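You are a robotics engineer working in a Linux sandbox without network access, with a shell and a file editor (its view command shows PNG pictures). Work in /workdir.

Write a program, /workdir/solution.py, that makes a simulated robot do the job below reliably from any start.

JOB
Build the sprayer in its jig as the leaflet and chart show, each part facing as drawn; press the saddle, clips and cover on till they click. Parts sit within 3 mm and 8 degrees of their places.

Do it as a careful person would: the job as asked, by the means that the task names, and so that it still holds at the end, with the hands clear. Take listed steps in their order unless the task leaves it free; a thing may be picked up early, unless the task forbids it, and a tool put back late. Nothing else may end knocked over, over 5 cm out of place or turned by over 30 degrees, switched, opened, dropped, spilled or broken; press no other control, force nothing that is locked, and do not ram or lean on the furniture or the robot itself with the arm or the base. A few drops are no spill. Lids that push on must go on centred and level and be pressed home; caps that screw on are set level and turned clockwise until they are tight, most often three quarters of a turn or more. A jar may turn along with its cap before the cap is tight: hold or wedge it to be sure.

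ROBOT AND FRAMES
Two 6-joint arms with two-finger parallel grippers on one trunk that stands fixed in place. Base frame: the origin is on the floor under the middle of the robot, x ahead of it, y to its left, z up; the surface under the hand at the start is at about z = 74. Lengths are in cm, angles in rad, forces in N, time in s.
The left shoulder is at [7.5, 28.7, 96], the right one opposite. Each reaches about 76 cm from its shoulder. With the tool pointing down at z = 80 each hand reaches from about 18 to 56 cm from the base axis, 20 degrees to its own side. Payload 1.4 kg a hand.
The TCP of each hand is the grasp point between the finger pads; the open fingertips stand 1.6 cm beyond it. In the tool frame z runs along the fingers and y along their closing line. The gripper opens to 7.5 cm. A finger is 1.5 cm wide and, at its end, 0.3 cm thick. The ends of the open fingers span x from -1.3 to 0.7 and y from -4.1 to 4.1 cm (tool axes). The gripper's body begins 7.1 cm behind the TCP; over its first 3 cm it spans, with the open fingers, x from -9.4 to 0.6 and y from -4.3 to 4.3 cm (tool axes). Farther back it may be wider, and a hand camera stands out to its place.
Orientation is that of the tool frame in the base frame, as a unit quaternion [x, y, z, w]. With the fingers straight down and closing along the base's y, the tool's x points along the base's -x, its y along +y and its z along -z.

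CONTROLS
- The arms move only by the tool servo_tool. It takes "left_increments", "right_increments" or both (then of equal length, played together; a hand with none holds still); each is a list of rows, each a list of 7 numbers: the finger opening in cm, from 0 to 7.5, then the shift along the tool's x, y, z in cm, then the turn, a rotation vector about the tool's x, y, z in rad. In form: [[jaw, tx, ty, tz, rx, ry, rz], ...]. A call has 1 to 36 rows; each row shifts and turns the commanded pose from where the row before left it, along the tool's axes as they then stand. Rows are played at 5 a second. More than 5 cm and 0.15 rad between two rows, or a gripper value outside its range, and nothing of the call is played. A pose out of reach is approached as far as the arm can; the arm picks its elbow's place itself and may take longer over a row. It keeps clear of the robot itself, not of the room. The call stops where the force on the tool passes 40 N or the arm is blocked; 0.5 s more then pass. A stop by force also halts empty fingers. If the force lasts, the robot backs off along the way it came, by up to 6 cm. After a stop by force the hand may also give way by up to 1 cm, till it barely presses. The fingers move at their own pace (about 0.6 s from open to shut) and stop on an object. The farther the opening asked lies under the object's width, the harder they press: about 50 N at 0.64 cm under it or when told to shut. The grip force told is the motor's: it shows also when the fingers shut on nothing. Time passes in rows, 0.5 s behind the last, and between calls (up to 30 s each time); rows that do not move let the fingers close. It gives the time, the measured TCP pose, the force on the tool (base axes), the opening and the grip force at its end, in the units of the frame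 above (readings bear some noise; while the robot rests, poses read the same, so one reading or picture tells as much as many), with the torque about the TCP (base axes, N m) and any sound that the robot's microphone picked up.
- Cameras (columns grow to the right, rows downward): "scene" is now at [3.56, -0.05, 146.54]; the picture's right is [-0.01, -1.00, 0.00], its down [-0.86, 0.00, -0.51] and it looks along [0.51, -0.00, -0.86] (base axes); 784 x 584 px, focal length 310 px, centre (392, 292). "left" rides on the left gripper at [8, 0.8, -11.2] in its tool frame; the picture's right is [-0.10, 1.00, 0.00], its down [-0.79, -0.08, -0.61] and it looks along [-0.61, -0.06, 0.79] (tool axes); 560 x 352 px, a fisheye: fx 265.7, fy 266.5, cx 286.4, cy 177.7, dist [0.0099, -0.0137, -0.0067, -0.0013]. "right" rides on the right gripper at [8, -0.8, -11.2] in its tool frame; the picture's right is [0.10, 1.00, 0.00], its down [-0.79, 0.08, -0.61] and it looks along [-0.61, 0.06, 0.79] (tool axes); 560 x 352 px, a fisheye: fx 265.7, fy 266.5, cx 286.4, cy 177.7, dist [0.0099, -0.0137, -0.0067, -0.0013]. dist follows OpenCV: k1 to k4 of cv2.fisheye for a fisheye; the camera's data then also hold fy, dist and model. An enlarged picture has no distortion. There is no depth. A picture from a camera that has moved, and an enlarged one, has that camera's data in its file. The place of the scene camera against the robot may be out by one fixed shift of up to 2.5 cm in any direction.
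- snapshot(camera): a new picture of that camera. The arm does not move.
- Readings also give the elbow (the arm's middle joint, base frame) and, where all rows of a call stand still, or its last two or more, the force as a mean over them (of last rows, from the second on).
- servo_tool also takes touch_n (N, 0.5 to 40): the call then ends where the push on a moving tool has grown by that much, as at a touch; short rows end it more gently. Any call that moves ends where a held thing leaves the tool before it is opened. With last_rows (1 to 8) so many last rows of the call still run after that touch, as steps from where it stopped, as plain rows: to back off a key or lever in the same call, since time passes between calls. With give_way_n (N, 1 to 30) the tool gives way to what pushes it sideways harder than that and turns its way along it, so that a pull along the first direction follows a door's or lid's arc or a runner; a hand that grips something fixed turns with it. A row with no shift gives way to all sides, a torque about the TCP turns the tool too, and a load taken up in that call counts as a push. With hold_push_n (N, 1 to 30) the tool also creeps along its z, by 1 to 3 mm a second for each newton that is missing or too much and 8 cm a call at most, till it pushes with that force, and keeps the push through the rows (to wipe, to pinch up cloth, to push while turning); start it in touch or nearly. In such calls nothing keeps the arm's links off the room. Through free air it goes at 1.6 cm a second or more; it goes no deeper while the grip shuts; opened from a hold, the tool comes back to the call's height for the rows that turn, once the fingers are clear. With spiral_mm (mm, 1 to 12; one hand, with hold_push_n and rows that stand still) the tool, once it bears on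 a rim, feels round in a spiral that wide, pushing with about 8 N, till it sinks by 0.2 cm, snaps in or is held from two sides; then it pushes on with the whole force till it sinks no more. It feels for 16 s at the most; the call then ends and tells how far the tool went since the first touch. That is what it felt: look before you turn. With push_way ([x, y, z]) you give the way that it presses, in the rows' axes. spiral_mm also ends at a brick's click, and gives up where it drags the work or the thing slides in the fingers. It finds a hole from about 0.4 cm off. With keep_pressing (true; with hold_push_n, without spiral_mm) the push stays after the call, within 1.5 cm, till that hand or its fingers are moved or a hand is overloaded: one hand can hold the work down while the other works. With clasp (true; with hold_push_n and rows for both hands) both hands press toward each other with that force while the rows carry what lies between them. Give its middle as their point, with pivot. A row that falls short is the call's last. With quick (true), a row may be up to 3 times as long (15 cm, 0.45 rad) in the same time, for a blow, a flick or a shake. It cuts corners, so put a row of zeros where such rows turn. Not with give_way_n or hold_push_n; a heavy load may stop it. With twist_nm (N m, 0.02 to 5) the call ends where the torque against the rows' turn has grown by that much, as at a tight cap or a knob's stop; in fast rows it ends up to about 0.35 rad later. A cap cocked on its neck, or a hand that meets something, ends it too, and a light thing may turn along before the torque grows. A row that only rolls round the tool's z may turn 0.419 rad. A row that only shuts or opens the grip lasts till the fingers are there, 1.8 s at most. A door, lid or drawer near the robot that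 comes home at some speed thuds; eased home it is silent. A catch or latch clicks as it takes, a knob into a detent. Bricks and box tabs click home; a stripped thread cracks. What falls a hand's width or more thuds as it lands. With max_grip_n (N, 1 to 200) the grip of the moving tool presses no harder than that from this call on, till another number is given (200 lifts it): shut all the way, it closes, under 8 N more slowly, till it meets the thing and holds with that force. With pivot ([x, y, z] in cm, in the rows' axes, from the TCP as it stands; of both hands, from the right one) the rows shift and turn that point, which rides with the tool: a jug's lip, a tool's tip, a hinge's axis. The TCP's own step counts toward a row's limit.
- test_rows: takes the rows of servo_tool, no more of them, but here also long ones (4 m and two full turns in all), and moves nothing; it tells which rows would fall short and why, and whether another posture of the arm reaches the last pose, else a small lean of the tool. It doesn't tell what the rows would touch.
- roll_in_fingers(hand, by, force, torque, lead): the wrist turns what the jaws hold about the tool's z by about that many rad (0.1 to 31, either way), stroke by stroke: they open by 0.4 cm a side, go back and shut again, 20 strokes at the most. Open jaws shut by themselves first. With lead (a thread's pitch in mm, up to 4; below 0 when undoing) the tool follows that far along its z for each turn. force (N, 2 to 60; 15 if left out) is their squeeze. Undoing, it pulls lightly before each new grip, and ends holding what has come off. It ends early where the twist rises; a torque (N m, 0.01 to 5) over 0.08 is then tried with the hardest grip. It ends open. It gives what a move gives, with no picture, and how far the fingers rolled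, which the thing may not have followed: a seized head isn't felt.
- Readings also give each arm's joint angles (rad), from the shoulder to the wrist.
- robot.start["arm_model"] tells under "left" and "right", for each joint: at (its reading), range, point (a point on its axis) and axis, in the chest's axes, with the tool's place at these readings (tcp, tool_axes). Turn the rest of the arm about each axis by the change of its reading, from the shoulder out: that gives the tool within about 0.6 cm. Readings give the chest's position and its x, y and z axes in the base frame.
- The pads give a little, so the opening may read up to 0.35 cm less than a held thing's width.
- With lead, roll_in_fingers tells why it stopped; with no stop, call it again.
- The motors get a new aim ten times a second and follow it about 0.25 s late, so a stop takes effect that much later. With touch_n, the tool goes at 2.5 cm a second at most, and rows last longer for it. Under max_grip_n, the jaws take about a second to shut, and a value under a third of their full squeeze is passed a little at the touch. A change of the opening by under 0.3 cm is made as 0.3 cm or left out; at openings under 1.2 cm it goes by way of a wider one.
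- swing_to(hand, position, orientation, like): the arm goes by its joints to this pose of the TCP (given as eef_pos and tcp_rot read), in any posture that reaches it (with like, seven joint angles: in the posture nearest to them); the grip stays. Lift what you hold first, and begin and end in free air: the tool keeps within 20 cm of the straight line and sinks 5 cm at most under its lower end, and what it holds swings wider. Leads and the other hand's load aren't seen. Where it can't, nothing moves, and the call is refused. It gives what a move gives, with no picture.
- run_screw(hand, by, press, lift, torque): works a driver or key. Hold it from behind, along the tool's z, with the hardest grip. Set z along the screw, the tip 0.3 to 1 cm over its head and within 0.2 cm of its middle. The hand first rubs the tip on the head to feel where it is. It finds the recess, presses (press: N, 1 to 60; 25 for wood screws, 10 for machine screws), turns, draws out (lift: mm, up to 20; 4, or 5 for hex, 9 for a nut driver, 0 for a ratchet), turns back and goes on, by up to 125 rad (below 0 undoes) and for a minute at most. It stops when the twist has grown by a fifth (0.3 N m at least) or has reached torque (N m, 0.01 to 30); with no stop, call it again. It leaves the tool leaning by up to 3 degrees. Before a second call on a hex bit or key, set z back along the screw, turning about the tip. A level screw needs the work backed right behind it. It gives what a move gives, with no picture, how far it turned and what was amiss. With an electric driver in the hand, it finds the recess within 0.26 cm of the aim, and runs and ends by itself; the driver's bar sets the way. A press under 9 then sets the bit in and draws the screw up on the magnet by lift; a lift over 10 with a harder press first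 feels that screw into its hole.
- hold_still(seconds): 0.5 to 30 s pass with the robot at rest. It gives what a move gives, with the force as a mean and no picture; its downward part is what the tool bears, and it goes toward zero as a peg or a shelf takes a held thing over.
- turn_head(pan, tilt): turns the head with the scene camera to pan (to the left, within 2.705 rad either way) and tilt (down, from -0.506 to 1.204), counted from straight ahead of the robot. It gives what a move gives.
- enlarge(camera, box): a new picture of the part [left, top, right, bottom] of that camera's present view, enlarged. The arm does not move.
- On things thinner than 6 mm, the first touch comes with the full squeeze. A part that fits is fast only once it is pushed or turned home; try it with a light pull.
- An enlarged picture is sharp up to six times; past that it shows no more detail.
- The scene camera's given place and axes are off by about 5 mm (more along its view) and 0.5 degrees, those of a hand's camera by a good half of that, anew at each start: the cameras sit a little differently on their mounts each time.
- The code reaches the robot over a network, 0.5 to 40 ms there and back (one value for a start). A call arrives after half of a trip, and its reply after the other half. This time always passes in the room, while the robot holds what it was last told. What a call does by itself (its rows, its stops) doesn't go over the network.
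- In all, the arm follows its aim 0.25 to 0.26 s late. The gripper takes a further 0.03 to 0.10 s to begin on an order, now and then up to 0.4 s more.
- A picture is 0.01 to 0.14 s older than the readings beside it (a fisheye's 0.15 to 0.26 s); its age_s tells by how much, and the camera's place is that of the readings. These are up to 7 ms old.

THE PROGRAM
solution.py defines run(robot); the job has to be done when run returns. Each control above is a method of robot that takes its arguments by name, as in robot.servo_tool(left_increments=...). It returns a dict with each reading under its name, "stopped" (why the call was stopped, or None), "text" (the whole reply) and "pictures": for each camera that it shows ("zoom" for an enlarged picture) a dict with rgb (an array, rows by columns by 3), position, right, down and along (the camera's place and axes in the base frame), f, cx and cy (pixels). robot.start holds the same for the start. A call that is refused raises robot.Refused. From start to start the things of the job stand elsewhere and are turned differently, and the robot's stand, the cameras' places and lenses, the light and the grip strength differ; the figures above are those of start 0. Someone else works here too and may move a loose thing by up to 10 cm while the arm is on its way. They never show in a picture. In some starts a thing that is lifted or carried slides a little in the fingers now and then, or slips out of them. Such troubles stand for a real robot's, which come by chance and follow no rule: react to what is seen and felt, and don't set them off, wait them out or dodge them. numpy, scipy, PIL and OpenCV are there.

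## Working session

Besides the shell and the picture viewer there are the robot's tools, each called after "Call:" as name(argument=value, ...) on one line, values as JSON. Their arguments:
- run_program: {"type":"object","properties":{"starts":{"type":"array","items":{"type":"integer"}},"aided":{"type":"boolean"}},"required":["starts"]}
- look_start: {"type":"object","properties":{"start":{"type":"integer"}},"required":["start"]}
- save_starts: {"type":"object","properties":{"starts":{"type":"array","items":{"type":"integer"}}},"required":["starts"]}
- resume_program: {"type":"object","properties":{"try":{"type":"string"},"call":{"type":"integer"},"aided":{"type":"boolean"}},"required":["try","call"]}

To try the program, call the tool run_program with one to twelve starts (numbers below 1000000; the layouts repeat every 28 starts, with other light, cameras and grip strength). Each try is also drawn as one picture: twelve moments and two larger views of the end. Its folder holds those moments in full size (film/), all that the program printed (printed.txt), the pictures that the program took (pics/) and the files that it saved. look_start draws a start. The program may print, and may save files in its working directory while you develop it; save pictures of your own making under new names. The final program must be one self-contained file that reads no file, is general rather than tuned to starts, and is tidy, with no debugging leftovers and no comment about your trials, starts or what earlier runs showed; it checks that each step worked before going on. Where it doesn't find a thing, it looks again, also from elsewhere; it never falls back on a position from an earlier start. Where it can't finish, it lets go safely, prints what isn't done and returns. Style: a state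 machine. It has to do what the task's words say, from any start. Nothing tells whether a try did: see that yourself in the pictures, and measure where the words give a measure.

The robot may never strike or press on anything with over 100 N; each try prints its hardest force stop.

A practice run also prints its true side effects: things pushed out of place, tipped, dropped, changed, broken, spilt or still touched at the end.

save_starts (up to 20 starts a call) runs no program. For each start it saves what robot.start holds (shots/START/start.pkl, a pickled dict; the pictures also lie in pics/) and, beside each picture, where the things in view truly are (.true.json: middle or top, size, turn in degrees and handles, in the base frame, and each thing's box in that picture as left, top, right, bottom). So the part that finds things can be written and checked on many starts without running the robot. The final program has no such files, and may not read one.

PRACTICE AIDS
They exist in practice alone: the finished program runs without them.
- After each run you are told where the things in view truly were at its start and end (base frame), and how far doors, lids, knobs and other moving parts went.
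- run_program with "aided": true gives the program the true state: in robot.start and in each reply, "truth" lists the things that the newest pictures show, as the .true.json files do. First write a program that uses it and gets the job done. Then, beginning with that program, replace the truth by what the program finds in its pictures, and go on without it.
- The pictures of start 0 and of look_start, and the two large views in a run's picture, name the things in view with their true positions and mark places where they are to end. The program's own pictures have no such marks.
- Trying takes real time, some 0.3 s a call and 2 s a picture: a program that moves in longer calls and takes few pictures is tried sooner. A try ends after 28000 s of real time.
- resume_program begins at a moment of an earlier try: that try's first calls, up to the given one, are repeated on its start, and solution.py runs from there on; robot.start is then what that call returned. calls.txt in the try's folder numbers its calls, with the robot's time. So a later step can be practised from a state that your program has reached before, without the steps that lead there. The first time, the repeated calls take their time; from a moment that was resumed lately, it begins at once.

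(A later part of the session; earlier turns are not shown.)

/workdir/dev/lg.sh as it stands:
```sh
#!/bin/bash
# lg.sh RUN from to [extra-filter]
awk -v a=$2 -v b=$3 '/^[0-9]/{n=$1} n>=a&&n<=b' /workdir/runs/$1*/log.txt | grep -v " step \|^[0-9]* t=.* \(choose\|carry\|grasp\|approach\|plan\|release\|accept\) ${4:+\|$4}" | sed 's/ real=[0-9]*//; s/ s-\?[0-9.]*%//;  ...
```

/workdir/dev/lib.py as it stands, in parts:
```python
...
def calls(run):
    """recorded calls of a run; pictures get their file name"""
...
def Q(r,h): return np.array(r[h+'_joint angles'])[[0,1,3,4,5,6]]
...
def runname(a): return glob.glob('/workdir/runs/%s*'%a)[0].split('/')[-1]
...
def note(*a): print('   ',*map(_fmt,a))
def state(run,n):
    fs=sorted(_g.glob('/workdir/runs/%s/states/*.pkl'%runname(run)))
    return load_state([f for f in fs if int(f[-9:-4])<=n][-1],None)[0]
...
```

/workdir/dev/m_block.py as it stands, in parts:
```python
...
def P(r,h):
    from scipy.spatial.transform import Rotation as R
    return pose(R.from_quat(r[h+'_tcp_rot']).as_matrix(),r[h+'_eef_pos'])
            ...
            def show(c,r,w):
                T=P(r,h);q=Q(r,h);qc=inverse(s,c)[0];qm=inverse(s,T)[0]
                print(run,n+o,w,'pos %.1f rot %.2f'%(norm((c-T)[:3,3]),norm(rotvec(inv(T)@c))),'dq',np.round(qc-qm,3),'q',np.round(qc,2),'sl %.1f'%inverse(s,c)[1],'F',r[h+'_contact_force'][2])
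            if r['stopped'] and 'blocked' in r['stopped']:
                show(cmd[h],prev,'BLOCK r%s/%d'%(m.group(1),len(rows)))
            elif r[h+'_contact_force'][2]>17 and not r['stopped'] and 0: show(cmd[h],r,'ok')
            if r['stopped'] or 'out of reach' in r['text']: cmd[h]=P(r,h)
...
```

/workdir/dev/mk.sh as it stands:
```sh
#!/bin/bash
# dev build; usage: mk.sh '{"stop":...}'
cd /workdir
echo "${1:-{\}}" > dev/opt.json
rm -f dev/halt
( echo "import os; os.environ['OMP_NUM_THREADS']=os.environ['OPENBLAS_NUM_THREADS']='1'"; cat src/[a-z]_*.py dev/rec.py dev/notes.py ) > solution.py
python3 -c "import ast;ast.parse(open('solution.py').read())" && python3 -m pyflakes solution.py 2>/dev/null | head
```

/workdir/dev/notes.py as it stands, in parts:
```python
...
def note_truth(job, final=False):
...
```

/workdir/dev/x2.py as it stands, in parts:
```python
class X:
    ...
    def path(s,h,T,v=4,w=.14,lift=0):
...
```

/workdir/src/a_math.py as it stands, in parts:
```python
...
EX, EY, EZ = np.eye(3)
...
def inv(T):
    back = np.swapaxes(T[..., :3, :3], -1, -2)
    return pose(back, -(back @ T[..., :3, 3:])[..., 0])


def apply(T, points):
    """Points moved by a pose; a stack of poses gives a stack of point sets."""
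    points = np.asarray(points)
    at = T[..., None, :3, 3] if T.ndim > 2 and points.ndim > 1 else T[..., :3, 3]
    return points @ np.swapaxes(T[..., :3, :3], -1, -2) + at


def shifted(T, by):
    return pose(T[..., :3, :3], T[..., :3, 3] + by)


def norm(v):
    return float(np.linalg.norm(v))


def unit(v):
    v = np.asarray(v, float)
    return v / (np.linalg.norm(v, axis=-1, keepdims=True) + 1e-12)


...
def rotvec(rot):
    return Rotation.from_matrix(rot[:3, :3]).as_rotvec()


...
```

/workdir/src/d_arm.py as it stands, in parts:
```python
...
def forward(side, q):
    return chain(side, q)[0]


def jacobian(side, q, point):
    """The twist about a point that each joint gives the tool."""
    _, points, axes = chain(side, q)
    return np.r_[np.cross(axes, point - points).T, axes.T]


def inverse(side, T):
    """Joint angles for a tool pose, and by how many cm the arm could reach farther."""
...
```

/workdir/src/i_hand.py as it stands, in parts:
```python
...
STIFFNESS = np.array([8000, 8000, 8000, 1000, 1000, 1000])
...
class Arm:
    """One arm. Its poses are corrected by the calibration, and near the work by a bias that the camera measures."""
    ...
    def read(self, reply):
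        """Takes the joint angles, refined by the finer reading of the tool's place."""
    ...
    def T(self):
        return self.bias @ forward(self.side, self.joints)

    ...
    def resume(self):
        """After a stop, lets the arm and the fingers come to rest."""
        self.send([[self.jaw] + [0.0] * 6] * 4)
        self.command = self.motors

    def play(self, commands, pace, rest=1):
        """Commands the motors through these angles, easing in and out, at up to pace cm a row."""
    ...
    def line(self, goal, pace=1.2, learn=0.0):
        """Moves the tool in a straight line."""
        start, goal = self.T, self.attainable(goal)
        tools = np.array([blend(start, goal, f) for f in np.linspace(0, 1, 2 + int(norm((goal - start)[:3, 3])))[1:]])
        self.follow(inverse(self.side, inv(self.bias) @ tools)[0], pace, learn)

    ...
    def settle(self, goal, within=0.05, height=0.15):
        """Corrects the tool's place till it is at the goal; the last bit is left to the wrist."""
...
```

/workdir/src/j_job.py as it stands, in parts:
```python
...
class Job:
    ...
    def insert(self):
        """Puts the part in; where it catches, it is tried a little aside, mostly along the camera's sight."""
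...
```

```bash
cd /workdir/dev; python3 - <<'E'
s=open('m_block.py').read()
s=s.replace("elif r[h+'_contact_force'][2]>17 and not r['stopped'] and 0: show(cmd[h],r,'ok')","elif norm((cmd[h]-P(r,h))[:3,3])>8 and not r['stopped']: show(cmd[h],r,'ok %d mv %.2f cm %.1f'%(len(rows),norm((P(r,h)-P(prev,h))[:3,3]),norm((cmd[h]-c0)[:3,3])))")
s=s.replace(",'q',np.round(qc,2),'sl %.1f'%inverse(s,c)[1],",",")
s=s.replace("'BLOCK r%s/%d'%(m.group(1),len(rows))","'BLOCK r%s/%d cm %.1f'%(m.group(1),len(rows),norm((cmd[h]-c0)[:3,3]))")
open('m_block.py','w').write(s)
E
python3 m_block.py 025_start10 025_start3 026_start3 027_start5 027_start7 027_start8 027_start13 2>&1 | cut -c1-150 | sed 's/_start/s/; s/  */ /g' | head -70
```

```text
025s10 894 ok 17 mv 0.68 cm 33.4 pos 34.4 rot 0.08 dq [-0.658 -0.317 0.881 -0.593 -0.031 -0.665] F -1.5
025s10 912 ok 13 mv 1.75 cm 38.1 pos 33.6 rot 0.29 dq [-0.782 -0.736 0.587 -0.094 -0.153 -0.791] F 0.6
025s10 1791 ok 6 mv 0.11 cm 1.4 pos 8.8 rot 0.19 dq [ 0.007 0.149 0.053 -0.012 -0.006 0.007] F 22.9
025s10 1792 ok 6 mv 0.30 cm 1.4 pos 9.9 rot 0.21 dq [ 0.007 0.168 0.061 -0.014 -0.008 0.005] F 27.9
025s10 1793 ok 6 mv 0.53 cm 1.4 pos 10.8 rot 0.24 dq [ 0.007 0.179 0.072 -0.016 -0.009 0.006] F 28.7
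025s10 2034 ok 7 mv 0.15 cm 2.1 pos 8.6 rot 0.22 dq [ 0.007 0.121 0.033 0.063 -0.014 0.006] F 16.4
025s10 2035 ok 7 mv 0.17 cm 2.1 pos 10.4 rot 0.27 dq [ 0.007 0.15 0.037 0.083 -0.016 0.004] F 19.0
025s10 2036 ok 7 mv 0.28 cm 2.1 pos 12.2 rot 0.31 dq [ 0.008 0.166 0.063 0.084 -0.012 0.006] F 22.7
025s10 2037 ok 7 mv 0.19 cm 2.0 pos 14.0 rot 0.36 dq [ 0.006 0.187 0.082 0.095 -0.012 0.004] F 26.8
025s10 2038 BLOCK r4/7 cm 1.8 pos 15.8 rot 0.41 dq [ 0.006 0.21 0.095 0.108 -0.012 0.004] F 26.8
025s3 659 ok 6 mv 0.18 cm 1.4 pos 8.5 rot 0.19 dq [-0.001 0.144 0.059 -0.012 -0.002 -0.002] F 24.9
025s3 660 ok 6 mv 0.23 cm 1.4 pos 9.6 rot 0.22 dq [-0. 0.167 0.059 -0.006 0.001 -0.002] F 27.6
025s3 798 ok 6 mv 0.29 cm 1.3 pos 8.5 rot 0.19 dq [ 0.001 0.148 0.064 -0.02 -0.006 -0.003] F 26.0
025s3 799 ok 6 mv 0.46 cm 1.3 pos 9.3 rot 0.21 dq [ 0.002 0.154 0.081 -0.029 -0.006 -0.004] F 29.3
025s3 940 ok 7 mv 0.11 cm 1.8 pos 9.4 rot 0.24 dq [-0.002 0.138 0.054 0.039 0.032 0.005] F 21.2
025s3 941 ok 7 mv 0.31 cm 1.8 pos 11.0 rot 0.28 dq [-0.002 0.164 0.059 0.049 0.038 0.006] F 24.4
025s3 942 ok 7 mv 0.42 cm 1.8 pos 12.3 rot 0.31 dq [-0.002 0.177 0.08 0.049 0.044 0.01 ] F 27.6
025s3 943 BLOCK r5/7 cm 1.8 pos 14.1 rot 0.36 dq [-0.002 0.202 0.094 0.057 0.05 0.012] F 27.6
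025s3 1024 ok 7 mv 0.13 cm 1.8 pos 8.2 rot 0.18 dq [-0.002 0.121 0.055 0.008 -0.017 0.002] F 22.0
025s3 1025 ok 7 mv 0.32 cm 1.8 pos 9.7 rot 0.22 dq [-0.002 0.149 0.054 0.02 -0.016 0.001] F 25.3
025s3 1026 BLOCK r7/7 cm 1.8 pos 11.4 rot 0.27 dq [-0.002 0.174 0.067 0.027 -0.015 0.001] F 25.3
025s3 1200 ok 7 mv 0.15 cm 1.7 pos 8.4 rot 0.21 dq [-0.002 0.113 0.074 0.022 -0.001 0.001] F 19.3
026s3 634 ok 8 mv 0.21 cm 3.0 pos 8.5 rot 0.27 dq [ 0.002 0.07 0.047 0.145 -0.07 0.007] F 10.8
026s3 635 ok 8 mv 0.27 cm 2.9 pos 11.1 rot 0.36 dq [ 0.003 0.093 0.058 0.196 -0.097 0.004] F 14.2
026s3 636 BLOCK r8/8 cm 2.9 pos 14.0 rot 0.45 dq [ 0.003 0.118 0.074 0.247 -0.125 0.003] F 14.2
026s3 647 ok 26 mv 62.29 cm 67.9 pos 10.6 rot 0.43 dq [-0.325 -0.172 0.193 -0.041 -0.113 0.087] F -0.5
026s3 740 ok 8 mv 0.18 cm 2.8 pos 10.4 rot 0.34 dq [-0.005 0.088 0.066 0.162 -0.108 -0.013] F 14.9
026s3 741 BLOCK r8/8 cm 2.7 pos 13.1 rot 0.43 dq [-0.005 0.112 0.08 0.211 -0.14 -0.015] F 14.9
026s3 752 ok 27 mv 60.89 cm 66.8 pos 11.4 rot 0.47 dq [-0.36 -0.168 0.181 -0.035 -0.129 0.082] F -0.7
026s3 838 ok 8 mv 0.70 cm 2.5 pos 8.9 rot 0.27 dq [0.01 0.077 0.066 0.095 0.131 0.006] F 13.3
026s3 839 ok 8 mv 0.12 cm 2.5 pos 11.2 rot 0.35 dq [0.009 0.101 0.079 0.121 0.169 0.005] F 18.6
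026s3 840 ok 8 mv 0.36 cm 2.4 pos 13.3 rot 0.41 dq [0.008 0.123 0.094 0.14 0.202 0.008] F 21.3
026s3 841 BLOCK r8/8 cm 2.4 pos 15.7 rot 0.49 dq [0.008 0.148 0.108 0.167 0.242 0.01 ] F 21.3
026s3 867 ok 7 mv 0.29 cm 1.9 pos 9.0 rot 0.20 dq [-0.003 0.126 0.07 0.005 0.009 -0.027] F 22.0
026s3 868 ok 7 mv 0.29 cm 1.8 pos 10.5 rot 0.24 dq [-0.003 0.146 0.087 0.006 0.017 -0.027] F 26.2
026s3 869 BLOCK r7/7 cm 1.8 pos 12.3 rot 0.29 dq [-0.002 0.172 0.098 0.015 0.028 -0.03 ] F 26.2
027s5 863 ok 7 mv 0.19 cm 1.9 pos 8.1 rot 0.19 dq [-0.002 0.105 0.061 0.025 -0.002 -0.003] F 17.5
027s5 864 ok 7 mv 0.17 cm 1.9 pos 9.8 rot 0.23 dq [-0.002 0.126 0.077 0.029 -0.001 -0.001] F 20.3
027s7 1112 ok 7 mv 0.18 cm 1.8 pos 9.5 rot 0.24 dq [ 0.002 0.126 0.08 0.029 -0.009 0.001] F 20.7
027s8 1010 ok 7 mv 0.10 cm 1.8 pos 8.4 rot 0.19 dq [-0. 0.1 0.1 -0.007 -0.006 0.005] F 17.8
027s8 1011 ok 7 mv 0.24 cm 1.7 pos 9.9 rot 0.24 dq [ 0.001 0.143 0.071 0.028 -0.006 0.007] F 22.6
027s8 1012 ok 7 mv 0.19 cm 1.7 pos 11.5 rot 0.28 dq [-0. 0.157 0.101 0.019 -0.009 0.005] F 25.9
027s13 1047 ok 7 mv 0.14 cm 2.1 pos 8.3 rot 0.21 dq [-0. 0.105 0.054 0.055 0.005 0.001] F 14.8
027s13 1048 ok 7 mv 0.24 cm 2.1 pos 10.1 rot 0.27 dq [0.001 0.138 0.049 0.084 0.005 0.002] F 20.0
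```

```bash
cd /workdir/dev; cat rec.py notes.py | cut -c1-220
```

```text
# ---- development recorder (not part of the final program)
import pickle as _pk, time as _tm
np.set_printoptions(precision=3, suppress=True, linewidth=170)
class Recorder:
    def __init__(s, robot):
        s._r = robot; s.start = robot.start; s.Refused = robot.Refused; s.n = 0; s.t = robot.start['t']
        s.truth = {}; s.tag = None; s._f = open('calls.pkl', 'wb'); s._put('start', {}, robot.start); s.last = robot.start; s.tag = None
    def _put(s, name, k, r):
        r = dict(r)
        if 'pictures' in r: r['pictures'] = {c: {a: b for a, b in p.items() if a != 'rgb'} for c, p in r['pictures'].items()}
        _pk.dump((name, k, r, getattr(s, 'tag', None)), s._f); s._f.flush()
    def __getattr__(s, name):
        f = getattr(s._r, name)
        def g(**k):
            try: r = f(**k)
            except s.Refused as e:
                s._put(name, k, {'refused': str(e)}); raise
            new = {}
            for x in r.get('truth') or []: new[x['name'], sum(q[0] == x['name'] for q in new)] = x
            s.truth.update(new)
            s.n += 1; s._put(name, k, r); s.t = r.get('t', s.t); s.last = r if 't' in r else s.last
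            return r
        return g


# ---- development notes (not part of the final program)
import os as _os, io as _io, json as _js, glob as _gl
cv2.setNumThreads(1)
_OPT = _js.load(open('/workdir/dev/opt.json'))
_T0 = _tm.time()
def _fmt(a):
    if isinstance(a, np.ndarray): return '[' + ' '.join(('%.2f' if abs(a).max() > .09 else '%.3f') % x for x in a.ravel()) + ']'
    return '%.2f' % a if isinstance(a, float) else str(a)
def note(*a):
    with open('log.txt', 'a') as f: print('   ', *map(_fmt, a), file=f)
def _named():
    return {id(v): k for k, v in globals().items() if isinstance(v, (Kind, Solid, type))}
class _P(_pk.Pickler):
    def persistent_id(s, o):
        return 'robot' if isinstance(o, Recorder) else s.names.get(id(o))
class _U(_pk.Unpickler):
    def persistent_load(s, k): return s.robot if k == 'robot' else globals()[k]
def checkpoint(job, state):
    import zlib
    r = job.robot
    with open('log.txt', 'a') as f:
        print('%d t=%.0f real=%.0f %s %s' % (r.n, r.t, _tm.time() - _T0, state.__name__, job.part.name if job.part else ''), file=f)
    _os.makedirs('states', exist_ok=True)
    b = _io.BytesIO(); p = _P(b); p.names = _named()
    p.names.update({id(k.solid): n + '.solid' for n, k in globals().items() if isinstance(k, Kind)})
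    p.dump((job, state.__name__, {h: {k: v for k, v in q.items()} for h, q in r.start['pictures'].items() if h != 'scene'} if 0 else None))
    name = 'states/%05d.pkl' % r.n
    if not _os.path.exists(name): open(name, 'wb').write(zlib.compress(b.getvalue(), 1))
    stop = _OPT.get('stop')
    if stop and state.__name__ == 'choose' and any(p.built and p.name == stop for p in job.bench.parts): raise SystemExit
    if _os.path.exists('/workdir/dev/halt'): raise SystemExit
def load_state(path, robot):
    import zlib
    u = _U(_io.BytesIO(zlib.decompress(open(path, 'rb').read()))); u.robot = robot
    u.persistent_load = lambda k: robot if k == 'robot' else eval(k, globals())
    return u.load()
def resumed(robot):
    try:
        if robot.start['t'] == 0:
            job = Job(robot); job.run(job.set_up)
        else:
            run, n = _OPT['resume']; robot.n = n
            job, state, _ = load_state('/workdir/runs/%s/states/%05d.pkl' % (run, n), robot)
            _arm = globals()['Arm']; globals()['Arm'] = lambda *a: None
            fresh = Job(robot); globals()['Arm'] = _arm
            for o, new in [(job, fresh), (job.bench, Bench())] + [(p, Part(p.name, p.kind)) for p in job.bench.parts]:
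                for k, v in vars(new).items(): vars(o).setdefault(k, v)
            exec(_OPT.get('patch', ''), dict(globals(), job=job))
            if _OPT.get('x'): exec(open('/workdir/dev/' + _OPT['x']).read(), dict(globals(), job=job))
            job.run(getattr(job, _OPT.get('state') or state))
    except SystemExit:
        print('halted')
    print('calls', robot.n, 'sim', robot.t, 'real', round(_tm.time() - _T0))
    return True
def _draw(view, things):
    im = np.clip((view.raw * np.float32(view.gain) / 255) ** .8 * 255, 0, 255).astype(np.uint8)
    for s, T, col in things:
        for p in visible_edges(s, T, view, step=3, most=4000).pixels:
            u, v = np.round(p).astype(int)
            if 0 <= u < im.shape[1] and 0 <= v < im.shape[0]: im[v, u] = col
    return im
def _save(name, im):
    _os.makedirs('ov', exist_ok=True); cv2.imwrite('ov/%s.jpg' % name, im[..., ::-1], [1, 92])
def note_fit(job, what, view, part, A, B, score, solid=None, count=None, quiet=0):
    solid = solid or part.solid
    if B is None: note(what, 'NONE'); _save('%05d_%s' % (job.robot.n, what), _draw(view, [])); return
    if part is not None and not part.kind.large: B = part.kind.nearest_twin(B, A)
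    H = job.arm.T; d = twist_between(A, B, H[:3, 3] if solid.radius > 8 else A[:3, 3])
    if what == 'held': d = np.r_[d[:3] @ H[:3, :3], d[3:] @ H[:3, :3]]
    if not quiet: note(job.robot.n, what, score, d[:3], (d[3:] / DEG).round(1), '' if count is None else 'n%d' % count, 's%.1f%%' % (100 * _SIZE[0]))
    with open('fits.pkl', 'ab') as f: _pk.dump((job.robot.n, what, job.part.name, A, B, score, view.T, view.f, view.centre, H, job.arm.gap, job.arm.side, _SIZE[0], job.arm.joints, job.arm.bias), f)
    _save('%05d_%s' % (job.robot.n, what), _draw(view, [(solid, B, (255, 0, 255)), (*view.others[-1], (0, 255, 255))]))
def note_bench(job, view):
    b = job.bench
    note('survey: jig', b.jig[:2, 3], 'boards', list(b.boards), 'missing', [p.name for p in b.parts if p.T is None])
    view.others = []
    _save('%05d_survey' % job.robot.n, cv2.resize(_draw(view, [(s, T, (255, 0, 255)) for s, T in b.things()]), None, fx=.6, fy=.6, interpolation=cv2.INTER_AREA))
def _desc(side, T):
    q, s = inverse(side, T)
    return '%s t%.0f az%.0f r%.0f sl%.1f' % (_fmt(T[:3, 3]), angle_between(T[:3, 2], -EZ) / DEG, math.atan2(T[1, 2], T[0, 2]) / DEG, abs(math.asin(T[2, 1])) / DEG, s)
def note_move(job, source):
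    m = job.move
    if m is None: return note('NO PLAN')
    note('LR'[m.side < 0], 'w%.1f c%.1f' % (m.width, m.cost), _desc(m.side, source @ m.grip), '->', _desc(m.side, m.target @ m.grip), m.stop + ' ROUGH' * m.rough)
def note_stop(job):
    import sys
    note('STOPPED', repr(sys.exc_info()[1])[:200], 'gap', job.arm.gap, job.arm.force)
    if not isinstance(sys.exc_info()[1], Stopped):
        import traceback; note('TRACE', traceback.format_exc()[-700:])
def _truth(job, name):
    xs = [x for k, x in job.robot.truth.items() if k[0] in name]
    return xs
def note_truth(job, final=False):
    p = job.part; sh = _truth(job, 'lower shell')
    if not sh: return
    sh = sh[0]; S = pose(rz((sh['yaw'] + 90) * DEG), sh['centre']) @ pose(at=-SHELL.solid.middle - (.1, .07, -.1))
    want = np.array(SEATS.get(p.name, (0, 0, 0))) + p.solid.middle
    if p is job.bench.shell: return note('TRUTH shell', sh['centre'], sh['yaw'], sh['tilt'])
    xs = [(apply(inv(S), x['centre']) - want, x) for x in _truth(job, p.name)]
    if xs:
        d, x = min(xs, key=lambda a: norm(a[0]))
        note('FINAL' if final else 'TRUTH', p.name, d, 'yaw %.0f tilt %d' % (x['yaw'] - sh['yaw'], x['tilt']))
_KNOWN = ('t:', 'left', 'right', 'chest', 'head', 'stops so far', 'pictures')
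def note_reply(reply):
    extra = [l for l in reply['text'].split('\n') if not l.startswith(_KNOWN)]
    if extra or reply['stopped']: note('REPLY', reply['t'], reply['stopped'], [k for k in reply if not k.startswith(_KNOWN + ('truth', 'stopped', 'text')) and k != 't'], extra)
_SIZE = [0]
def note_size(x): _SIZE[0] = x
def true_of(job, name):
    return ' '.join('%s y%.0f t%d' % (x['centre'], x['yaw'], x['tilt']) for x in job.robot.last.get('truth') or [] if name in x['name'])
```

```bash
cd /workdir/dev; cat > x_press.py <<'E'
def _press(self, point, force):
    touching=self.command; self.clicks=0
    def raw(rows,**o):
        r=self.robot.servo_tool(**{self.name+'_increments':rows},**o); self.read(r)
        note('  X',r['stopped'],'heard',r.get('heard'),'F',np.array(r[self.name+'_contact_force']),'mean',r.get(self.name+'_mean force'),'at',self.T[:3,3]-point, [l for l in r['text'].split('\n') if not l.startswith(_KNOWN)])
        return r
    def rows_to(q,n):
        tools=forward(self.side,np.linspace(self.command,q,n+1)); self.command=q
        return [[self.jaw,*s[:3,3].tolist(),*rotvec(s).tolist()] for s in inv(tools[:-1])@tools[1:]]
    still=[[self.jaw]+[0.0]*6]
    T0=self.T
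    dq=jacobian(self.side,self.joints,point)[:3].T@(-EZ)/STIFFNESS
    for name,F,n,rest in (('ramp18',18,6,2),('ramp26',26,8,2),('hold',8,4,0),('fast26',26,6,1)):
        note(name)
        base=self.command
        r=raw(rows_to(base+F*dq,n)+still*rest)
        if name=='hold' and not r['stopped']:
            way=unit(apply(inv(forward(self.side,self.command)),forward(self.side,self.command+dq)[:3,3]))
            r=raw(still*15,hold_push_n=22,push_way=way.tolist())
            r['stopped']=r['stopped'] or 'x'
            from scipy.spatial.transform import Rotation as R
        if r['stopped'] and name!='hold': self.resume()
        if name=='hold':
            raw(still*3); self.command=self.motors
            self.line(shifted(T0,3*EZ)); self.resume(); raise SystemExit
        self.play([touching],1.0)
        self.line(shifted(T0,0.6*EZ)); self.settle(shifted(T0,0.6*EZ)); self.line(shifted(T0,-0.1*EZ),0.5); touching=self.command
        note_truth(job)
        if name=='ramp26':
            note('fast26')
            r=raw(rows_to(self.command+26*dq,6)+still+rows_to(touching,6))
            if r['stopped']: self.resume()
            self.play([touching],1.0)
            self.line(shifted(T0,0.6*EZ)); self.settle(shifted(T0,0.6*EZ)); self.line(shifted(T0,-0.1*EZ),0.5); touching=self.command
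Arm.press=_press
E
./mk.sh '{"resume":["027_start11",956],"x":"x_press.py"}'
```

```text
(no output)
```

Call:
resume_program(try="027_start11", call=956, aided=true)

```text
start 11: the program ran to its end; ended at 1472 s after 42 calls; force stops 0; side effects: none; picture: runs/028_start11/film.png
truly, at the start (base frame, cm): lower shell middle [70.7, 31.7, 75.8], turned -84.0 degrees; pump motor middle [43.1, 12.9, 75.3], turned -114.0 degrees; water pump middle [53.4, 34.4, 76.1], turned 125.0 degrees; inline filter middle [52.4, 15.7, 75.6], turned -88.0 degrees; inlet valve middle [50.2, 49.0, 75.0], turned -107.0 degrees; lamp board middle [45.7, 35.0, 76.4], turned -90.0 degrees; brass jet middle [56.5, -1.1, 75.8], turned -39.0 degrees; battery cell middle [44.4, 4.5, 74.9], turned 110.0 degrees; control board middle [51.5, -28.7, 76.1], turned -93.0 degrees; charging board middle [53.8, -34.9, 76.1], turned -93.0 degrees; trigger switch middle [40.5, -10.7, 75.1], turned 115.0 degrees; motor saddle middle [40.6, 22.3, 74.6], turned 10.0 degrees; cell clip middle [45.3, -12.3, 74.6], turned 105.0 degrees; cell clip middle [68.2, -16.2, 74.6], turned 149.0 degrees; vented cover middle [70.0, -41.1, 75.3], turned -92.0 degrees; kitting board middle [48.3, 32.5, 75.0], turned -90.0 degrees
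truly, at the end (base frame, cm): lower shell middle [60.9, 2.0, 77.3], turned -90.0 degrees; pump motor middle [67.0, 8.3, 78.0], turned -91.0 degrees; water pump middle [67.0, 3.8, 78.1], turned -90.0 degrees; inline filter middle [66.9, -0.4, 78.0], turned -91.0 degrees; inlet valve middle [66.1, -4.0, 78.2], turned -91.0 degrees; lamp board middle [66.8, -6.0, 78.0], turned -90.0 degrees; brass jet middle [66.9, -7.8, 77.9], turned -90.0 degrees; battery cell middle [57.8, 9.5, 78.2], turned -90.0 degrees; control board middle [57.9, 3.0, 78.0], turned -90.0 degrees; charging board middle [52.8, 6.7, 78.0], turned -90.0 degrees; trigger switch middle [63.1, 6.0, 78.3], turned 90.0 degrees; motor saddle middle [67.0, 8.6, 78.6], turned -91.0 degrees; cell clip middle [59.2, 9.5, 78.5], turned 90.0 degrees; cell clip middle [56.2, 9.5, 78.5], turned 90.0 degrees; vented cover middle [70.0, -41.1, 75.3], turned -92.0 degrees; leaflet middle [92.6, 25.2, 87.3], turned -89.0 degrees
halted
calls 998 sim 1472.5 real 1369
```

```bash
cd /workdir; cut -c1-220 runs/028_start11/log.txt
```

```text
956 t=1405 real=1286 press motor saddle
    press left [65.96 8.15 81.44] t30 az-20 r29 sl2.3
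    959 base 0.68 [0.23 -0.02 -0.11] [0.10 0.10 -0.50] n920 s0.0%
    touch [-0.05 -0.07 0.20] [-1.60 0.10 0.90]
    ramp18
      X stopped in row 8 (left hand): the arm was blocked (hand on something outside); the commanded pose is now the measured one heard None F [-6.40 1.70 0.00] mean [-3.04, 1.21, 18.12] at [-0.19 -0.41 1.83] ['stopped i
    TRUTH motor saddle [0.20 -0.04 0.14] yaw -2 tilt 0
    ramp26
      X stopped in row 10 (left hand): the arm was blocked (hand on something outside); the commanded pose is now the measured one heard snap F [-8.00 1.90 0.50] mean [2.53, -0.81, 24.13] at [0.11 -0.47 3.04] ['heard: sn
    TRUTH motor saddle [0.20 -0.04 0.04] yaw -1 tilt 0
    fast26
      X stopped in row 8 (left hand): the arm was blocked (hand on something outside); the commanded pose is now the measured one heard None F [-7.50 2.10 0.70] mean None at [0.01 -0.41 2.79] ['stopped in row 8 (left han
    hold
      X None heard None F [-7.00 1.10 8.10] mean None at [-0.86 -0.01 1.26] []
      X stopped in row 15 (left hand): the arm was blocked (hand on something outside); the commanded pose is now the measured one heard None F [-0.30 -0.50 0.10] mean [2.76, -0.74, 12.78] at [-0.55 -0.27 2.12] ['stopped
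      X None heard None F [-0.80 -0.40 0.30] mean [-1.03, 0.48, 0.32] at [-0.93 -0.18 1.73] []
```

```bash
cd /workdir; grep -n "cell\|STOPPED" runs/027_start12/log.txt | head -12 | cut -c1-160; dev/lg.sh 027_start12 48 75 | cut -c1-170; python3 - <<'E'
import sys; sys.path.insert(0,'/workdir/dev')
import os; os.chdir('/workdir/dev')
from lib import *
L=calls(runname('027_start12'))
for n in range(53,72):
    name,k,r,tag=L[n]
    if name=='servo_tool':
        h='left'
        print(n,len(k.get(h+'_increments',[])),r[h+'_eef_pos'],'F',r[h+'_contact_force'],'q',Q(r,h),'gap',r[h+'_finger_gap'],'sl %.1f'%inverse(1,forward(1,Q(r,h)))[1],r['stopped'] and r['stopped'][:60])
E
```

```text
8:51 t=84 real=198 plan battery cell
10:51 t=84 real=206 approach battery cell
14:64 t=131 real=232 grasp battery cell
17:67 t=135 real=239 carry battery cell
19:    STOPPED Stopped('stopped in row 5 (left hand): the force on the tool passed its limit at 40 N (the readings are from after the stop); the commanded pose 
20:68 t=137 real=241 recover battery cell
21:70 t=140 real=243 carry battery cell
23:72 t=145 real=247 put_down battery cell
26:80 t=155 real=259 release battery cell
28:    TRUTH battery cell [-5.71 -14.20 -1.77] yaw 75 tilt 23
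29:84 t=161 real=263 relocate battery cell
31:85 t=161 real=265 choose battery cell
 L w1.8 c6.2 [50.38 1.76 77.06] t8 az-107 r1 sl1.9 -> [51.95 25.81 76.06] t7 az-105 r0 sl5.5 table
 53 sight .73 [.71 -.3 .11] [.3 -.1 -.2] 
 55 sight .48 [.18 -.19 .0] [.9 -.4 -.0] 
 reach [.029 -.047 -.032] [-.6 -.7 .4] open 1.80
 gap 1.7 1.8 F [4.3 -2.1 .4]
 67 held .4 [.026 0 -.053] [0 -.4 .1] n217
 REPLY 136.9 stopped in row 5 (left hand): the force on the tool passed its limit at 40 N (the readings are from after the stop); 
 STOPPED Stopped('stopped in row 5 (left hand): the force on the tool passed its limit at 40 N (the readings are from after the st
68 t=137 recover battery cell
 TRAVEL MISS [.63 .08 1.02]
72 t=145 put_down battery cell
 73 held .47 [.052 -.005 -.069] [0 1.0 .1] n219
 down [.33 -.08 .21 .0 -.01 -.0] [-1.6 .8 -.2]
54 6 [53.11, -0.15, 80.05] F [8.0, -3.9, -1.0] q [0.452 1.25  0.607 1.147 1.442 1.59 ] gap 3.58 sl 0.9 None
56 2 [53.34, -0.4, 80.71] F [-8.3, 3.8, 1.4] q [0.459 1.258 0.564 1.171 1.457 1.593] gap 3.58 sl 0.7 None
57 5 [53.16, -0.21, 80.38] F [-4.7, 2.3, -0.5] q [0.459 1.271 0.548 1.189 1.463 1.592] gap 3.58 sl 0.6 None
58 2 [53.36, -0.32, 80.66] F [-7.3, 4.3, -0.2] q [0.454 1.267 0.55  1.18  1.445 1.592] gap 3.58 sl 0.6 None
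59 2 [53.15, -0.3, 80.12] F [-5.8, 2.5, -0.3] q [0.461 1.288 0.524 1.201 1.461 1.592] gap 3.58 sl 0.5 None
60 5 [52.75, -0.52, 77.64] F [8.2, -3.1, 2.9] q [0.466 1.314 0.569 1.143 1.456 1.597] gap 3.58 sl 0.7 None
61 2 [52.73, -0.62, 77.97] F [8.3, -3.7, -1.1] q [0.468 1.288 0.607 1.122 1.456 1.606] gap 3.58 sl 0.9 None
62 2 [52.88, -0.59, 77.7] F [4.7, -2.4, 1.4] q [0.468 1.283 0.628 1.098 1.463 1.6  ] gap 3.58 sl 1.0 None
63 2 [52.89, -0.55, 78.04] F [-8.5, 4.4, 1.1] q [0.466 1.3   0.581 1.136 1.456 1.6  ] gap 3.58 sl 0.7 None
64 2 [53.2, -0.49, 77.96] F [-0.6, -0.7, 0.4] q [0.464 1.304 0.579 1.127 1.463 1.604] gap 3.58 sl 0.7 None
65 3 [53.25, -0.39, 77.68] F [4.3, -2.1, 0.4] q [0.463 1.314 0.567 1.133 1.47  1.604] gap 1.7 sl 0.7 None
66 6 [52.52, -0.07, 78.58] F [-24.3, 12.1, -3.2] q [0.464 1.293 0.567 1.18  1.47  1.604] gap 1.7 sl 0.7 None
68 16 [52.88, 0.4, 78.14] F [2.9, -1.5, 0.0] q [0.452 1.306 0.562 1.175 1.463 1.597] gap 1.7 sl 0.7 stopped in row 5 (left hand): the force on the tool passed i
69 4 [52.5, 0.51, 77.84] F [8.2, -3.1, -0.5] q [0.454 1.319 0.543 1.199 1.463 1.597] gap 1.7 sl 0.6 None
70 5 [53.09, 0.24, 80.36] F [-3.8, 2.1, -1.7] q [0.452 1.281 0.525 1.218 1.463 1.595] gap 1.7 sl 0.5 None
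71 15 [55.16, 25.38, 79.04] F [4.1, 0.2, 0.2] q [-0.035  1.007  1.114  0.93   1.436  1.225] gap 1.7 sl 4.8 None
```

```bash
cd /workdir; for r in runs/027_*; do echo $r; grep -h "calibration\|survey: jig" $r/log.txt | head -2 | cut -c1-260; done; python3 - <<'E'
import sys; sys.path.insert(0,'/workdir/dev')
import os; os.chdir('/workdir/dev')
from lib import *
for k in (4,5,6,7,8,11,12,13,14):
    L=calls(runname('027_start%d'%k))
    t=[x for c in L[:60] for x in c[2].get('truth') or [] if 'jig' in x['name']]
    print(k,t[0]['centre'] if t else None)
E
```

```text
runs/027_start11
    calibration [0.02 -0.01 0.02 0.00 0.02 -0.05 -0.13 -0.10 -0.06 0.00 -0.00 0.00] [0.00 -0.01 0.01 0.02 0.02 -0.03 -0.00 0.03 -0.28 -0.00 -0.00 0.00 0.11 -1.12 -0.00] [3.00 1.00 4.00 2.00 8.00 3.00 1.00 2.00 2.00 6.00 4.00 3.00 10.00 2.00 1.00 1.00 1.00 2.00
    survey: jig [60.27 1.63] boards [1, -1] missing []
runs/027_start12
    calibration [-0.01 -0.00 0.02 0.09 0.01 0.03 -0.12 -0.14 0.31 0.01 0.00 -0.00] [0.01 -0.00 0.02 0.06 -0.02 -0.06 -0.08 0.09 0.19 0.00 -0.00 -0.00 -2.13 -0.70 0.01] [9.00 24.00 1.00 9.00 4.00 7.00 6.00 2.00 3.00 6.00 3.00 3.00 2.00 4.00 1.00 1.00 2.00 2.00 
    survey: jig [53.62 7.60] boards [1, -1] missing []
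runs/027_start13
    calibration [-0.03 -0.01 0.01 0.01 -0.01 -0.02 -0.25 -0.08 -0.00 0.00 -0.00 0.00] [0.03 -0.01 0.01 -0.04 0.04 0.03 -0.07 -0.20 0.55 0.01 0.00 0.00 0.44 2.15 0.02] [2.00 4.00 2.00 6.00 2.00 3.00 3.00 3.00 0.00 4.00 4.00 8.00 3.00 1.00 1.00 1.00 1.00 1.00 2.
    survey: jig [51.16 2.94] boards [1, -1] missing []
runs/027_start14
    calibration [-0.05 -0.01 0.02 0.03 -0.03 -0.00 0.22 -0.11 0.22 0.00 0.01 -0.00] [0.03 -0.00 0.00 -0.03 0.01 0.02 -0.01 0.14 -0.10 0.00 -0.00 0.00 -0.53 2.62 0.03] [2.00 2.00 1.00 11.00 23.00 1.00 6.00 4.00 4.00 7.00 2.00 2.00 2.00 1.00 1.00 1.00 1.00 1.00 
    survey: jig [50.22 13.50] boards [1, -1] missing ['inlet valve']
runs/027_start4
    calibration [-0.01 -0.01 0.01 -0.01 -0.03 0.02 -0.07 0.36 0.53 0.00 -0.00 -0.00] [-0.00 -0.01 0.01 0.00 0.02 -0.05 0.12 0.07 0.12 0.01 0.00 -0.00 -1.12 -0.84 -0.01] [3.00 2.00 2.00 1.00 2.00 1.00 3.00 2.00 2.00 4.00 2.00 4.00 4.00 2.00 1.00 1.00 1.00 2.00 
    survey: jig [55.88 6.52] boards [1] missing []
runs/027_start5
    calibration [-0.02 -0.01 0.02 0.06 0.02 -0.02 0.01 0.16 -0.08 0.00 0.00 -0.00] [0.03 0.00 -0.01 -0.00 0.01 0.01 0.03 -0.08 0.33 0.01 -0.00 -0.00 -1.67 1.05 0.03] [1.00 3.00 1.00 4.00 1.00 2.00 2.00 10.00 1.00 12.00 4.00 3.00 6.00 1.00 1.00 1.00 1.00 2.00 2
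    survey: jig [50.11 3.67] boards [1, -1] missing []
runs/027_start6
    calibration [-0.01 -0.00 0.01 0.04 0.02 0.04 -0.19 -0.15 -0.28 -0.00 -0.00 -0.00] [0.03 -0.01 0.01 -0.00 0.03 -0.05 -0.09 0.16 0.09 -0.00 0.00 0.00 -0.85 1.58 0.02] [2.00 3.00 1.00 6.00 1.00 6.00 2.00 2.00 3.00 1.00 7.00 11.00 1.00 8.00 2.00 1.00 1.00 2.00
    survey: jig [45.15 -2.51] boards [1, -1] missing []
runs/027_start7
    calibration [0.01 -0.01 0.01 -0.01 -0.02 -0.04 0.15 0.04 0.40 -0.00 -0.00 0.00] [-0.01 -0.01 0.02 0.01 0.03 -0.04 -0.07 -0.09 0.51 0.00 0.00 -0.00 0.11 -1.77 -0.02] [1.00 2.00 3.00 8.00 2.00 4.00 4.00 3.00 2.00 4.00 7.00 6.00 5.00 1.00 1.00 1.00 1.00 1.00 
    survey: jig [50.71 6.12] boards [1, -1] missing []
runs/027_start8
    calibration [0.03 -0.01 0.01 -0.02 -0.00 -0.01 0.04 0.36 0.27 -0.00 -0.00 -0.00] [-0.04 -0.00 0.02 0.05 -0.01 0.02 -0.08 0.35 0.87 0.00 -0.00 -0.00 -0.56 -2.61 -0.03] [1.00 2.00 1.00 3.00 1.00 2.00 1.00 2.00 1.00 5.00 2.00 1.00 4.00 2.00 1.00 1.00 1.00 1.0
    survey: jig [50.49 5.80] boards [1, -1] missing []
4 None
5 None
6 None
7 None
8 None
11 None
12 None
13 None
14 None
```

```bash
cd /workdir; grep -n "SLID" runs/027_*/log.txt | awk -F: '{print $1}' | uniq -c; grep -n "lay_aside" runs/027_*/log.txt | cut -c1-90; sed -n '/^class Kind/,/^def \|^[A-Z_]* = /p' src/e_models.py | head -75; grep -n "Kind(" -A3 src/e_models.py | cut -c1-190 | head -70
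```

```text
      1 runs/027_start11/log.txt
      2 runs/027_start12/log.txt
      1 runs/027_start13/log.txt
      1 runs/027_start5/log.txt
      3 runs/027_start6/log.txt
      1 runs/027_start7/log.txt
      2 runs/027_start8/log.txt
runs/027_start11/log.txt:232:322 t=483 real=649 lay_aside inline filter
runs/027_start12/log.txt:311:448 t=673 real=995 lay_aside brass jet
runs/027_start6/log.txt:520:628 t=913 real=1208 lay_aside control board
runs/027_start7/log.txt:662:809 t=1120 real=1516 lay_aside far cell clip
runs/027_start8/log.txt:665:837 t=1197 real=1556 lay_aside near cell clip
class Kind:
    """What is known of a sort of part: its shape, where to hold it, its symmetry and how it can lie."""

    def __init__(self, pieces, paint, pads, entry, round_axis=None, two_way=False, snaps=False,
                 weight_at=(0, 0, 0), press_at=(), solid_pieces=0):
        self.solid = pieces if isinstance(pieces, Solid) else Solid(pieces)
        self.paint, self.pads, self.entry = PAINT[paint], pads, entry
        self.round_axis, self.snaps = round_axis, snaps
        self.weight_at = np.array(weight_at, float)
        self.press_at = press_at or [(0, 0, self.solid.hi[2])]
        self.reach = np.linalg.norm(self.solid.corners, axis=1).max()
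        self.large, self.thin = bool(self.reach > 8), bool(min(self.solid.hi - self.solid.lo) < 0.55)
        self.flat_axis = np.argmin(self.solid.hi - self.solid.lo)
        self.body = Solid(pieces[:solid_pieces]) if solid_pieces else self.solid
        rolls = np.eye(3)[None] if round_axis is None else spin(round_axis, np.arange(24) * np.pi / 12)
        self.twins = pose(np.concatenate([rolls, rolls @ rz(np.pi)]) if two_way else rolls)
        downs = []
        for down in (-EZ,) if self.large else (-EZ, EZ, -EX, EX, -EY, EY):
            if not any((self.twins[:, :3, :3] @ down @ other > 0.99).any() for other in downs):
                downs.append(down)
        self.lies = [aligning(down, -EZ) for down in downs]

    def lying(self, rot, at=(0, 0, 0)):
        """The pose with this turn in which the part's lowest corner is as high as the point."""
        return pose(rot, at - EZ * (self.solid.corners @ rot[2]).min())

    @functools.cache
    def ways_to_lie(self):
        """All poses on a level surface that look different, in steps of 15 degrees."""
        poses = []
        for lie, yaw in itertools.product(self.lies, np.arange(24) * np.pi / 12):
            T = self.lying(rz(yaw) @ lie)
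            looks = (T @ self.twins)[:, :3, :3]
            if all((looks * other[:3, :3]).sum((1, 2)).max() < 2.99 for other in poses):
                poses.append(T)
        return poses

    def nearest_twin(self, T, other):
        """The pose that looks like T and is turned least from the other."""
        twins = T @ self.twins
        T = twins[(twins[:, :3, :3] * other[:3, :3]).sum((1, 2)).argmax()]
        if self.round_axis is None:
            return T
        axis = self.round_axis
        return pose(aligning(other[:3, axis], T[:3, axis]) @ other[:3, :3], T[:3, 3])

    def apart(self, T, other):
        """Distance and angle between two poses of the part."""
        T = self.nearest_twin(T, other)
        return norm(T[:3, 3] - other[:3, 3]), norm(rotvec(T @ inv(other)))

    def levelled(self, T):
        """The nearest pose in which the part lies on a face, and the angle to it."""
        if self.round_axis is None:
            ups = np.vstack([T[:3, :3].T, -T[:3, :3].T])
        else:
            axis = T[:3, self.round_axis]
            ups = unit([axis, -axis, EZ - axis * axis[2]])
        up = ups[ups[:, 2].argmax()]
        return pose(aligning(up, EZ) @ T[:3, :3], T[:3, 3]), angle_between(up, EZ)


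def square(u, v):
255:PUMP = Kind([box((-1.29, 1.29), (-0.78, 1.75), (-1.3, 1.3), 'black', bevel=0.15),
256-             box((-1.29, 1.29), (-1.75, -0.78), (-1.3, 1.3), 'cream', bevel=0.15),
257-             rod(0.3, 1, -2.29, -1.75, 'cream', (0, -0.11), bevel=0.04, sides=16),
258-             box((-0.19, 0.19), (0.465, 1.465), (1.3, 1.305), 'white'),
--
262:MOTOR = Kind(banded(1.35, 1, (-2.1, 1.46, 2.1), ('silver', 'red'))
263-             + [rod(0.35, 1, -2.77, -2.1, 'brass', bevel=0.04, sides=16)],
264-             'red', [pad(0, 1.35, square(2.0, 0)), pad(1, 2.1, square(1.2, 0.5), square(0.5, 1.2), square(0.9, 0.9))],
265-             entry=0.91, round_axis=1)
266:VALVE = Kind([box((-0.9, 0.9), (-1.1, 1.1), (-1.05, 1.05), 'green', bevel=0.13),
267-              rod(0.35, 0, -2.42, -0.9, 'green', (0, -0.05), bevel=0.05, sides=16)],
268-             'green', [pad(1, 1.1, square(0.8, 0.95)), pad(0, 0.9, square(1.0, 0.95)), pad(2, 1.05, square(0.8, 1.0))],
269-             entry=0.71)
270:FILTER = Kind(banded(0.9, 1, (-1.6, -1.41, -1.11, 1.11, 1.41, 1.6), ('orange', 'white') * 2 + ('orange',)),
271-              'orange', [pad(0, 0.9, square(1.5, 0)), pad(1, 1.6, square(0.8, 0.3), square(0.3, 0.8), square(0.6, 0.6))],
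272-              entry=0.45, round_axis=1, two_way=True)
273:JET = Kind([rod(0.8, 1, -0.8, 0.8, 'brass', bevel=0.09), prism(circle(0.7, sides=12), 1, -0.805, 0.805, 'any', sharp=False),
274-            Piece(ring(circle(0.5, sides=16), 1, -0.8), ring(circle(0.25, sides=16), 1, -1.1), 'black')],
275-           'brass', [pad(0, 0.8, square(0.75, 0)), Pad(1, (-1.1, 0.8), [square(0.2, 0.2)])], entry=0.36, round_axis=1)
276:LAMP = Kind([box((-1.7, 1.7), (-0.08, 0.08), (-1.6, 1.6), 'navy')]
277-            + [box(about(0.8 * math.cos(a), 0.18), (-0.28, -0.08), about(1.09 * math.sin(a), 0.18), 'cream', bevel=0.02)
278-               for a in np.arange(6) * np.pi / 3],
279-            'navy', [pad(1, 0.08, square(1.7, 1.6)), pad(0, 1.7, square(0, 1.6))], entry=1.5, solid_pieces=1)
280:SWITCH = Kind([box((-0.31, 0.31), (-1.4, 1.4), (-1.02, 1.02), 'black', bevel=0.06),
281-               box((-0.21, 0.21), (-0.3, 0.3), (1.02, 1.28), 'red', bevel=0.05)],
282-              'black', [pad(0, 0.31, square(1.35, 1.0)), pad(1, 1.4, square(0.25, 1.0))], entry=0.71, two_way=True)
283:CELL = Kind(banded(0.9, 0, (-3.25, 2.0, 3.13, 3.25), ('purple', 'red', 'purple'))
284-            + [prism(circle(0.78, sides=12), 0, -3.255, 3.255, 'any', sharp=False)],
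285-            'purple', [pad(1, 0.9, square(3.1, 0)), pad(0, 3.25, square(0.8, 0.3), square(0.3, 0.8), square(0.6, 0.6))],
286-            entry=0.3, round_axis=0)
287:CHARGER = Kind([box((-0.08, 0.08), (-2, 2), (-1.3, 1.3), 'red'),
288-                box((-0.39, -0.08), (-0.45, 0.45), (0.02, 0.77), 'silver', bevel=0.03),
289-                box((-0.22, -0.08), (0.81, 1.2), (0.28, 0.74), 'black')],
290-               'red', [pad(0, 0.08, square(2.0, 1.3)), pad(1, 2.0, square(0, 1.3))], entry=1.25)
291:CONTROL = Kind([box((-3.5, 3.5), (-0.08, 0.08), (-1.3, 1.3), 'green'),
292-                box((0.61, 1.81), (0.08, 0.3), (-0.16, 0.86), 'black', bevel=0.02),
293-                box((-1.36, -0.67), (0.08, 0.34), (-0.12, 0.52), 'silver', bevel=0.03),
294-                box((-2.38, -1.88), (0.08, 0.355), (-0.15, 0.49), 'cream', bevel=0.02)],
--
296:CLIP = Kind(arch(1, 1.36, 0.945, 0.84, 'teal'), 'teal', arch_pads(1, 1.36, 0.945, 0.84),
297-            entry=0.4, two_way=True, snaps=True, weight_at=(0, 0, 0.2))
298:SADDLE = Kind(arch(0, 1.81, 1.4, 1.01, 'yellow'), 'yellow', arch_pads(0, 1.81, 1.4, 1.01),
299-              entry=0.41, two_way=True, snaps=True, weight_at=(0, 0, 0.3))
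300:SHELL = Kind(shell_solid(), 'grey', handle_pads((-1.6, 0)), entry=2.1, weight_at=(3.0, 1.7, -1.0))
301:COVER = Kind(cover_solid(), 'white', handle_pads((0, 1.68)), entry=1.17, snaps=True, weight_at=(3.0, 1.7, 1.3),
302-             press_at=[(2.0, 1.0, 1.94), (BARREL, -6.0, 2.53), (BARREL, 6.0, 2.75), (-8.2, 4.0, 1.94)])
303-
304-LEAFLET = [('lower shell', SHELL), ('water pump', PUMP), ('pump motor', MOTOR), ('inlet valve', VALVE),
```

```bash
cd /workdir/dev; grep -n "KITTING_BOARDS\|def kitting" -A1 ../src/e_models.py | cut -c1-220; sed -n '/^def kitting/,/^$/p' ../src/e_models.py; python3 - <<'E'
from lib import *
for k in (5,7,8,11,13):
    j=state('027_start%d'%k,52);b=j.bench
    for i,s in ((6,1),(9,-1),(10,-1)):
        p=b.parts[i];R=inv(b.boards[s])@p.T
        print(k,p.name,R[:3,3].round(2),R[:3,:3].round(1).tolist())
E
cat t_find.py
```

```text
142:def kitting_board(rails, slots):
143-    """A board with pairs of rails, as (axis, place, half gap, half length, height), and slots."""
--
311:KITTING_BOARDS = {
312-    1: kitting_board([(0, (2.6, 8.05), 1.12, 1.45, 0.5), (0, (2.6, -8.5), 0.82, 1.1, 0.4),
def kitting_board(rails, slots):
    """A board with pairs of rails, as (axis, place, half gap, half length, height), and slots."""
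    for axis, place, reach in slots:
        for way in (-1, 1):
            rails = rails + [(axis, np.add(place, way * reach * np.eye(2)[1 - axis]), 0.11, 0.25, 1.1)]
    pieces = [box((-5.5, 5.5), (-12.5, 12.5), (-0.8, 0), 'grey', bevel=0.08)]
    for axis, place, gap, length, height in rails:
        for way in (-1, 1):
            spans = [sorted(place[axis] + way * np.array([gap, gap + 0.25])), about(place[1 - axis], length)]
            pieces.append(box(spans[axis], spans[1 - axis], (0, height), 'grey'))
    return Solid(pieces)

5 lamp board [-2.59  2.57  1.61] [[1.0, 0.0, 0.0], [-0.0, 1.0, 0.0], [-0.0, -0.0, 1.0]]
5 charging board [ 2.85 -1.62  1.3 ] [[1.0, 0.0, 0.0], [-0.0, 1.0, -0.0], [-0.0, 0.0, 1.0]]
5 control board [0.07 4.43 1.3 ] [[1.0, -0.0, -0.0], [0.0, 1.0, -0.0], [0.0, 0.0, 1.0]]
7 lamp board [-2.6   2.55  1.61] [[1.0, 0.0, 0.0], [-0.0, 1.0, 0.0], [-0.0, -0.0, 1.0]]
7 charging board [ 2.84 -1.51  1.3 ] [[1.0, -0.0, -0.0], [0.0, 1.0, -0.0], [0.0, 0.0, 1.0]]
7 control board [-0.2   4.66  1.95] [[1.0, 0.0, 0.1], [-0.0, 1.0, 0.0], [-0.1, -0.0, 1.0]]
8 lamp board [-2.6   2.57  1.61] [[1.0, 0.0, 0.0], [-0.0, 1.0, 0.0], [-0.0, -0.0, 1.0]]
8 charging board [ 2.85 -1.5   1.3 ] [[1.0, 0.0, 0.0], [-0.0, 1.0, -0.0], [-0.0, 0.0, 1.0]]
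8 control board [0.16 4.47 1.26] [[1.0, 0.0, 0.0], [-0.0, 1.0, 0.1], [-0.0, -0.1, 1.0]]
11 lamp board [-2.6   2.56  1.61] [[1.0, 0.0, 0.0], [-0.0, 1.0, 0.0], [-0.0, -0.0, 1.0]]
11 charging board [ 2.86 -1.62  1.3 ] [[1.0, -0.0, -0.0], [0.0, 1.0, 0.0], [0.0, -0.0, 1.0]]
11 control board [0.01 4.43 1.3 ] [[1.0, -0.0, 0.0], [0.0, 1.0, 0.0], [-0.0, -0.0, 1.0]]
13 lamp board [-2.58  2.47  1.6 ] [[1.0, 0.0, 0.0], [-0.0, 1.0, -0.0], [-0.0, 0.0, 1.0]]
13 charging board [ 2.85 -1.6   1.3 ] [[1.0, 0.0, 0.0], [-0.0, 1.0, -0.0], [-0.0, 0.0, 1.0]]
13 control board [0.02 4.43 1.3 ] [[1.0, -0.0, 0.0], [0.0, 1.0, 0.0], [-0.0, -0.0, 1.0]]
import sys;sys.path.insert(0,'/workdir/dev')
from lib import *
def compare(b,truth,v=None):
    ims=[];D=[];out=[]
    for p in b.parts:
        tr=[x for x in truth if x['name'] in p.name]
        if p.T is None or not tr: out.append((p.name,None,'' if tr else 'no truth'));continue
        c=p.middle();x=min(tr,key=lambda x:norm(c-x['centre']));D.append(c-x['centre'])
        R=p.T[:3,:3];yaw=math.atan2(R[1,0],R[0,0])/DEG-90;tilt=math.acos(np.clip(R[2,2],-1,1))/DEG
        if p.kind.round_axis is None:
            dy=(yaw-x['yaw']+180)%360-180
            if len(p.kind.twins)==2: dy=(dy+90)%180-90
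            bad=abs(tilt-x['tilt'])>6 or (abs(dy)>6 and x['tilt']<60)
        else:
            a=R[:,p.kind.round_axis];yaw=math.atan2(a[1],a[0])/DEG-(180 if p.kind.round_axis else 90);dy=(yaw-x['yaw']+180)%360-180
            if len(p.kind.twins)==48: dy=(dy+90)%180-90
            bad=abs(dy)>6
        out.append((p.name,D[-1],'dyaw %.0f tilt %.0f/%d'%(dy,tilt,x['tilt']) if bad else ''))
    m=np.median(D,0);print('  offset',m,end=' ')
    for n,d,s in out:
        if d is None or s or norm(d-m)>.6: print('|',n,None if d is None else (d-m).round(1),s,end=' ')
    print()
if __name__=='__main__':
  for run in sys.argv[1:]:
    v,truth=mosaic_view(run);b=Bench();t=time.time();b.find_jig(v);b.survey(v);print(run,round(time.time()-t),end='')
    pickle.dump((b.jig,b.boards,b.top,b.walls,[p.T for p in b.parts]),open('/tmp/bench_%s.pkl'%run.split('start')[1],'wb'))
    compare(b,truth)
```

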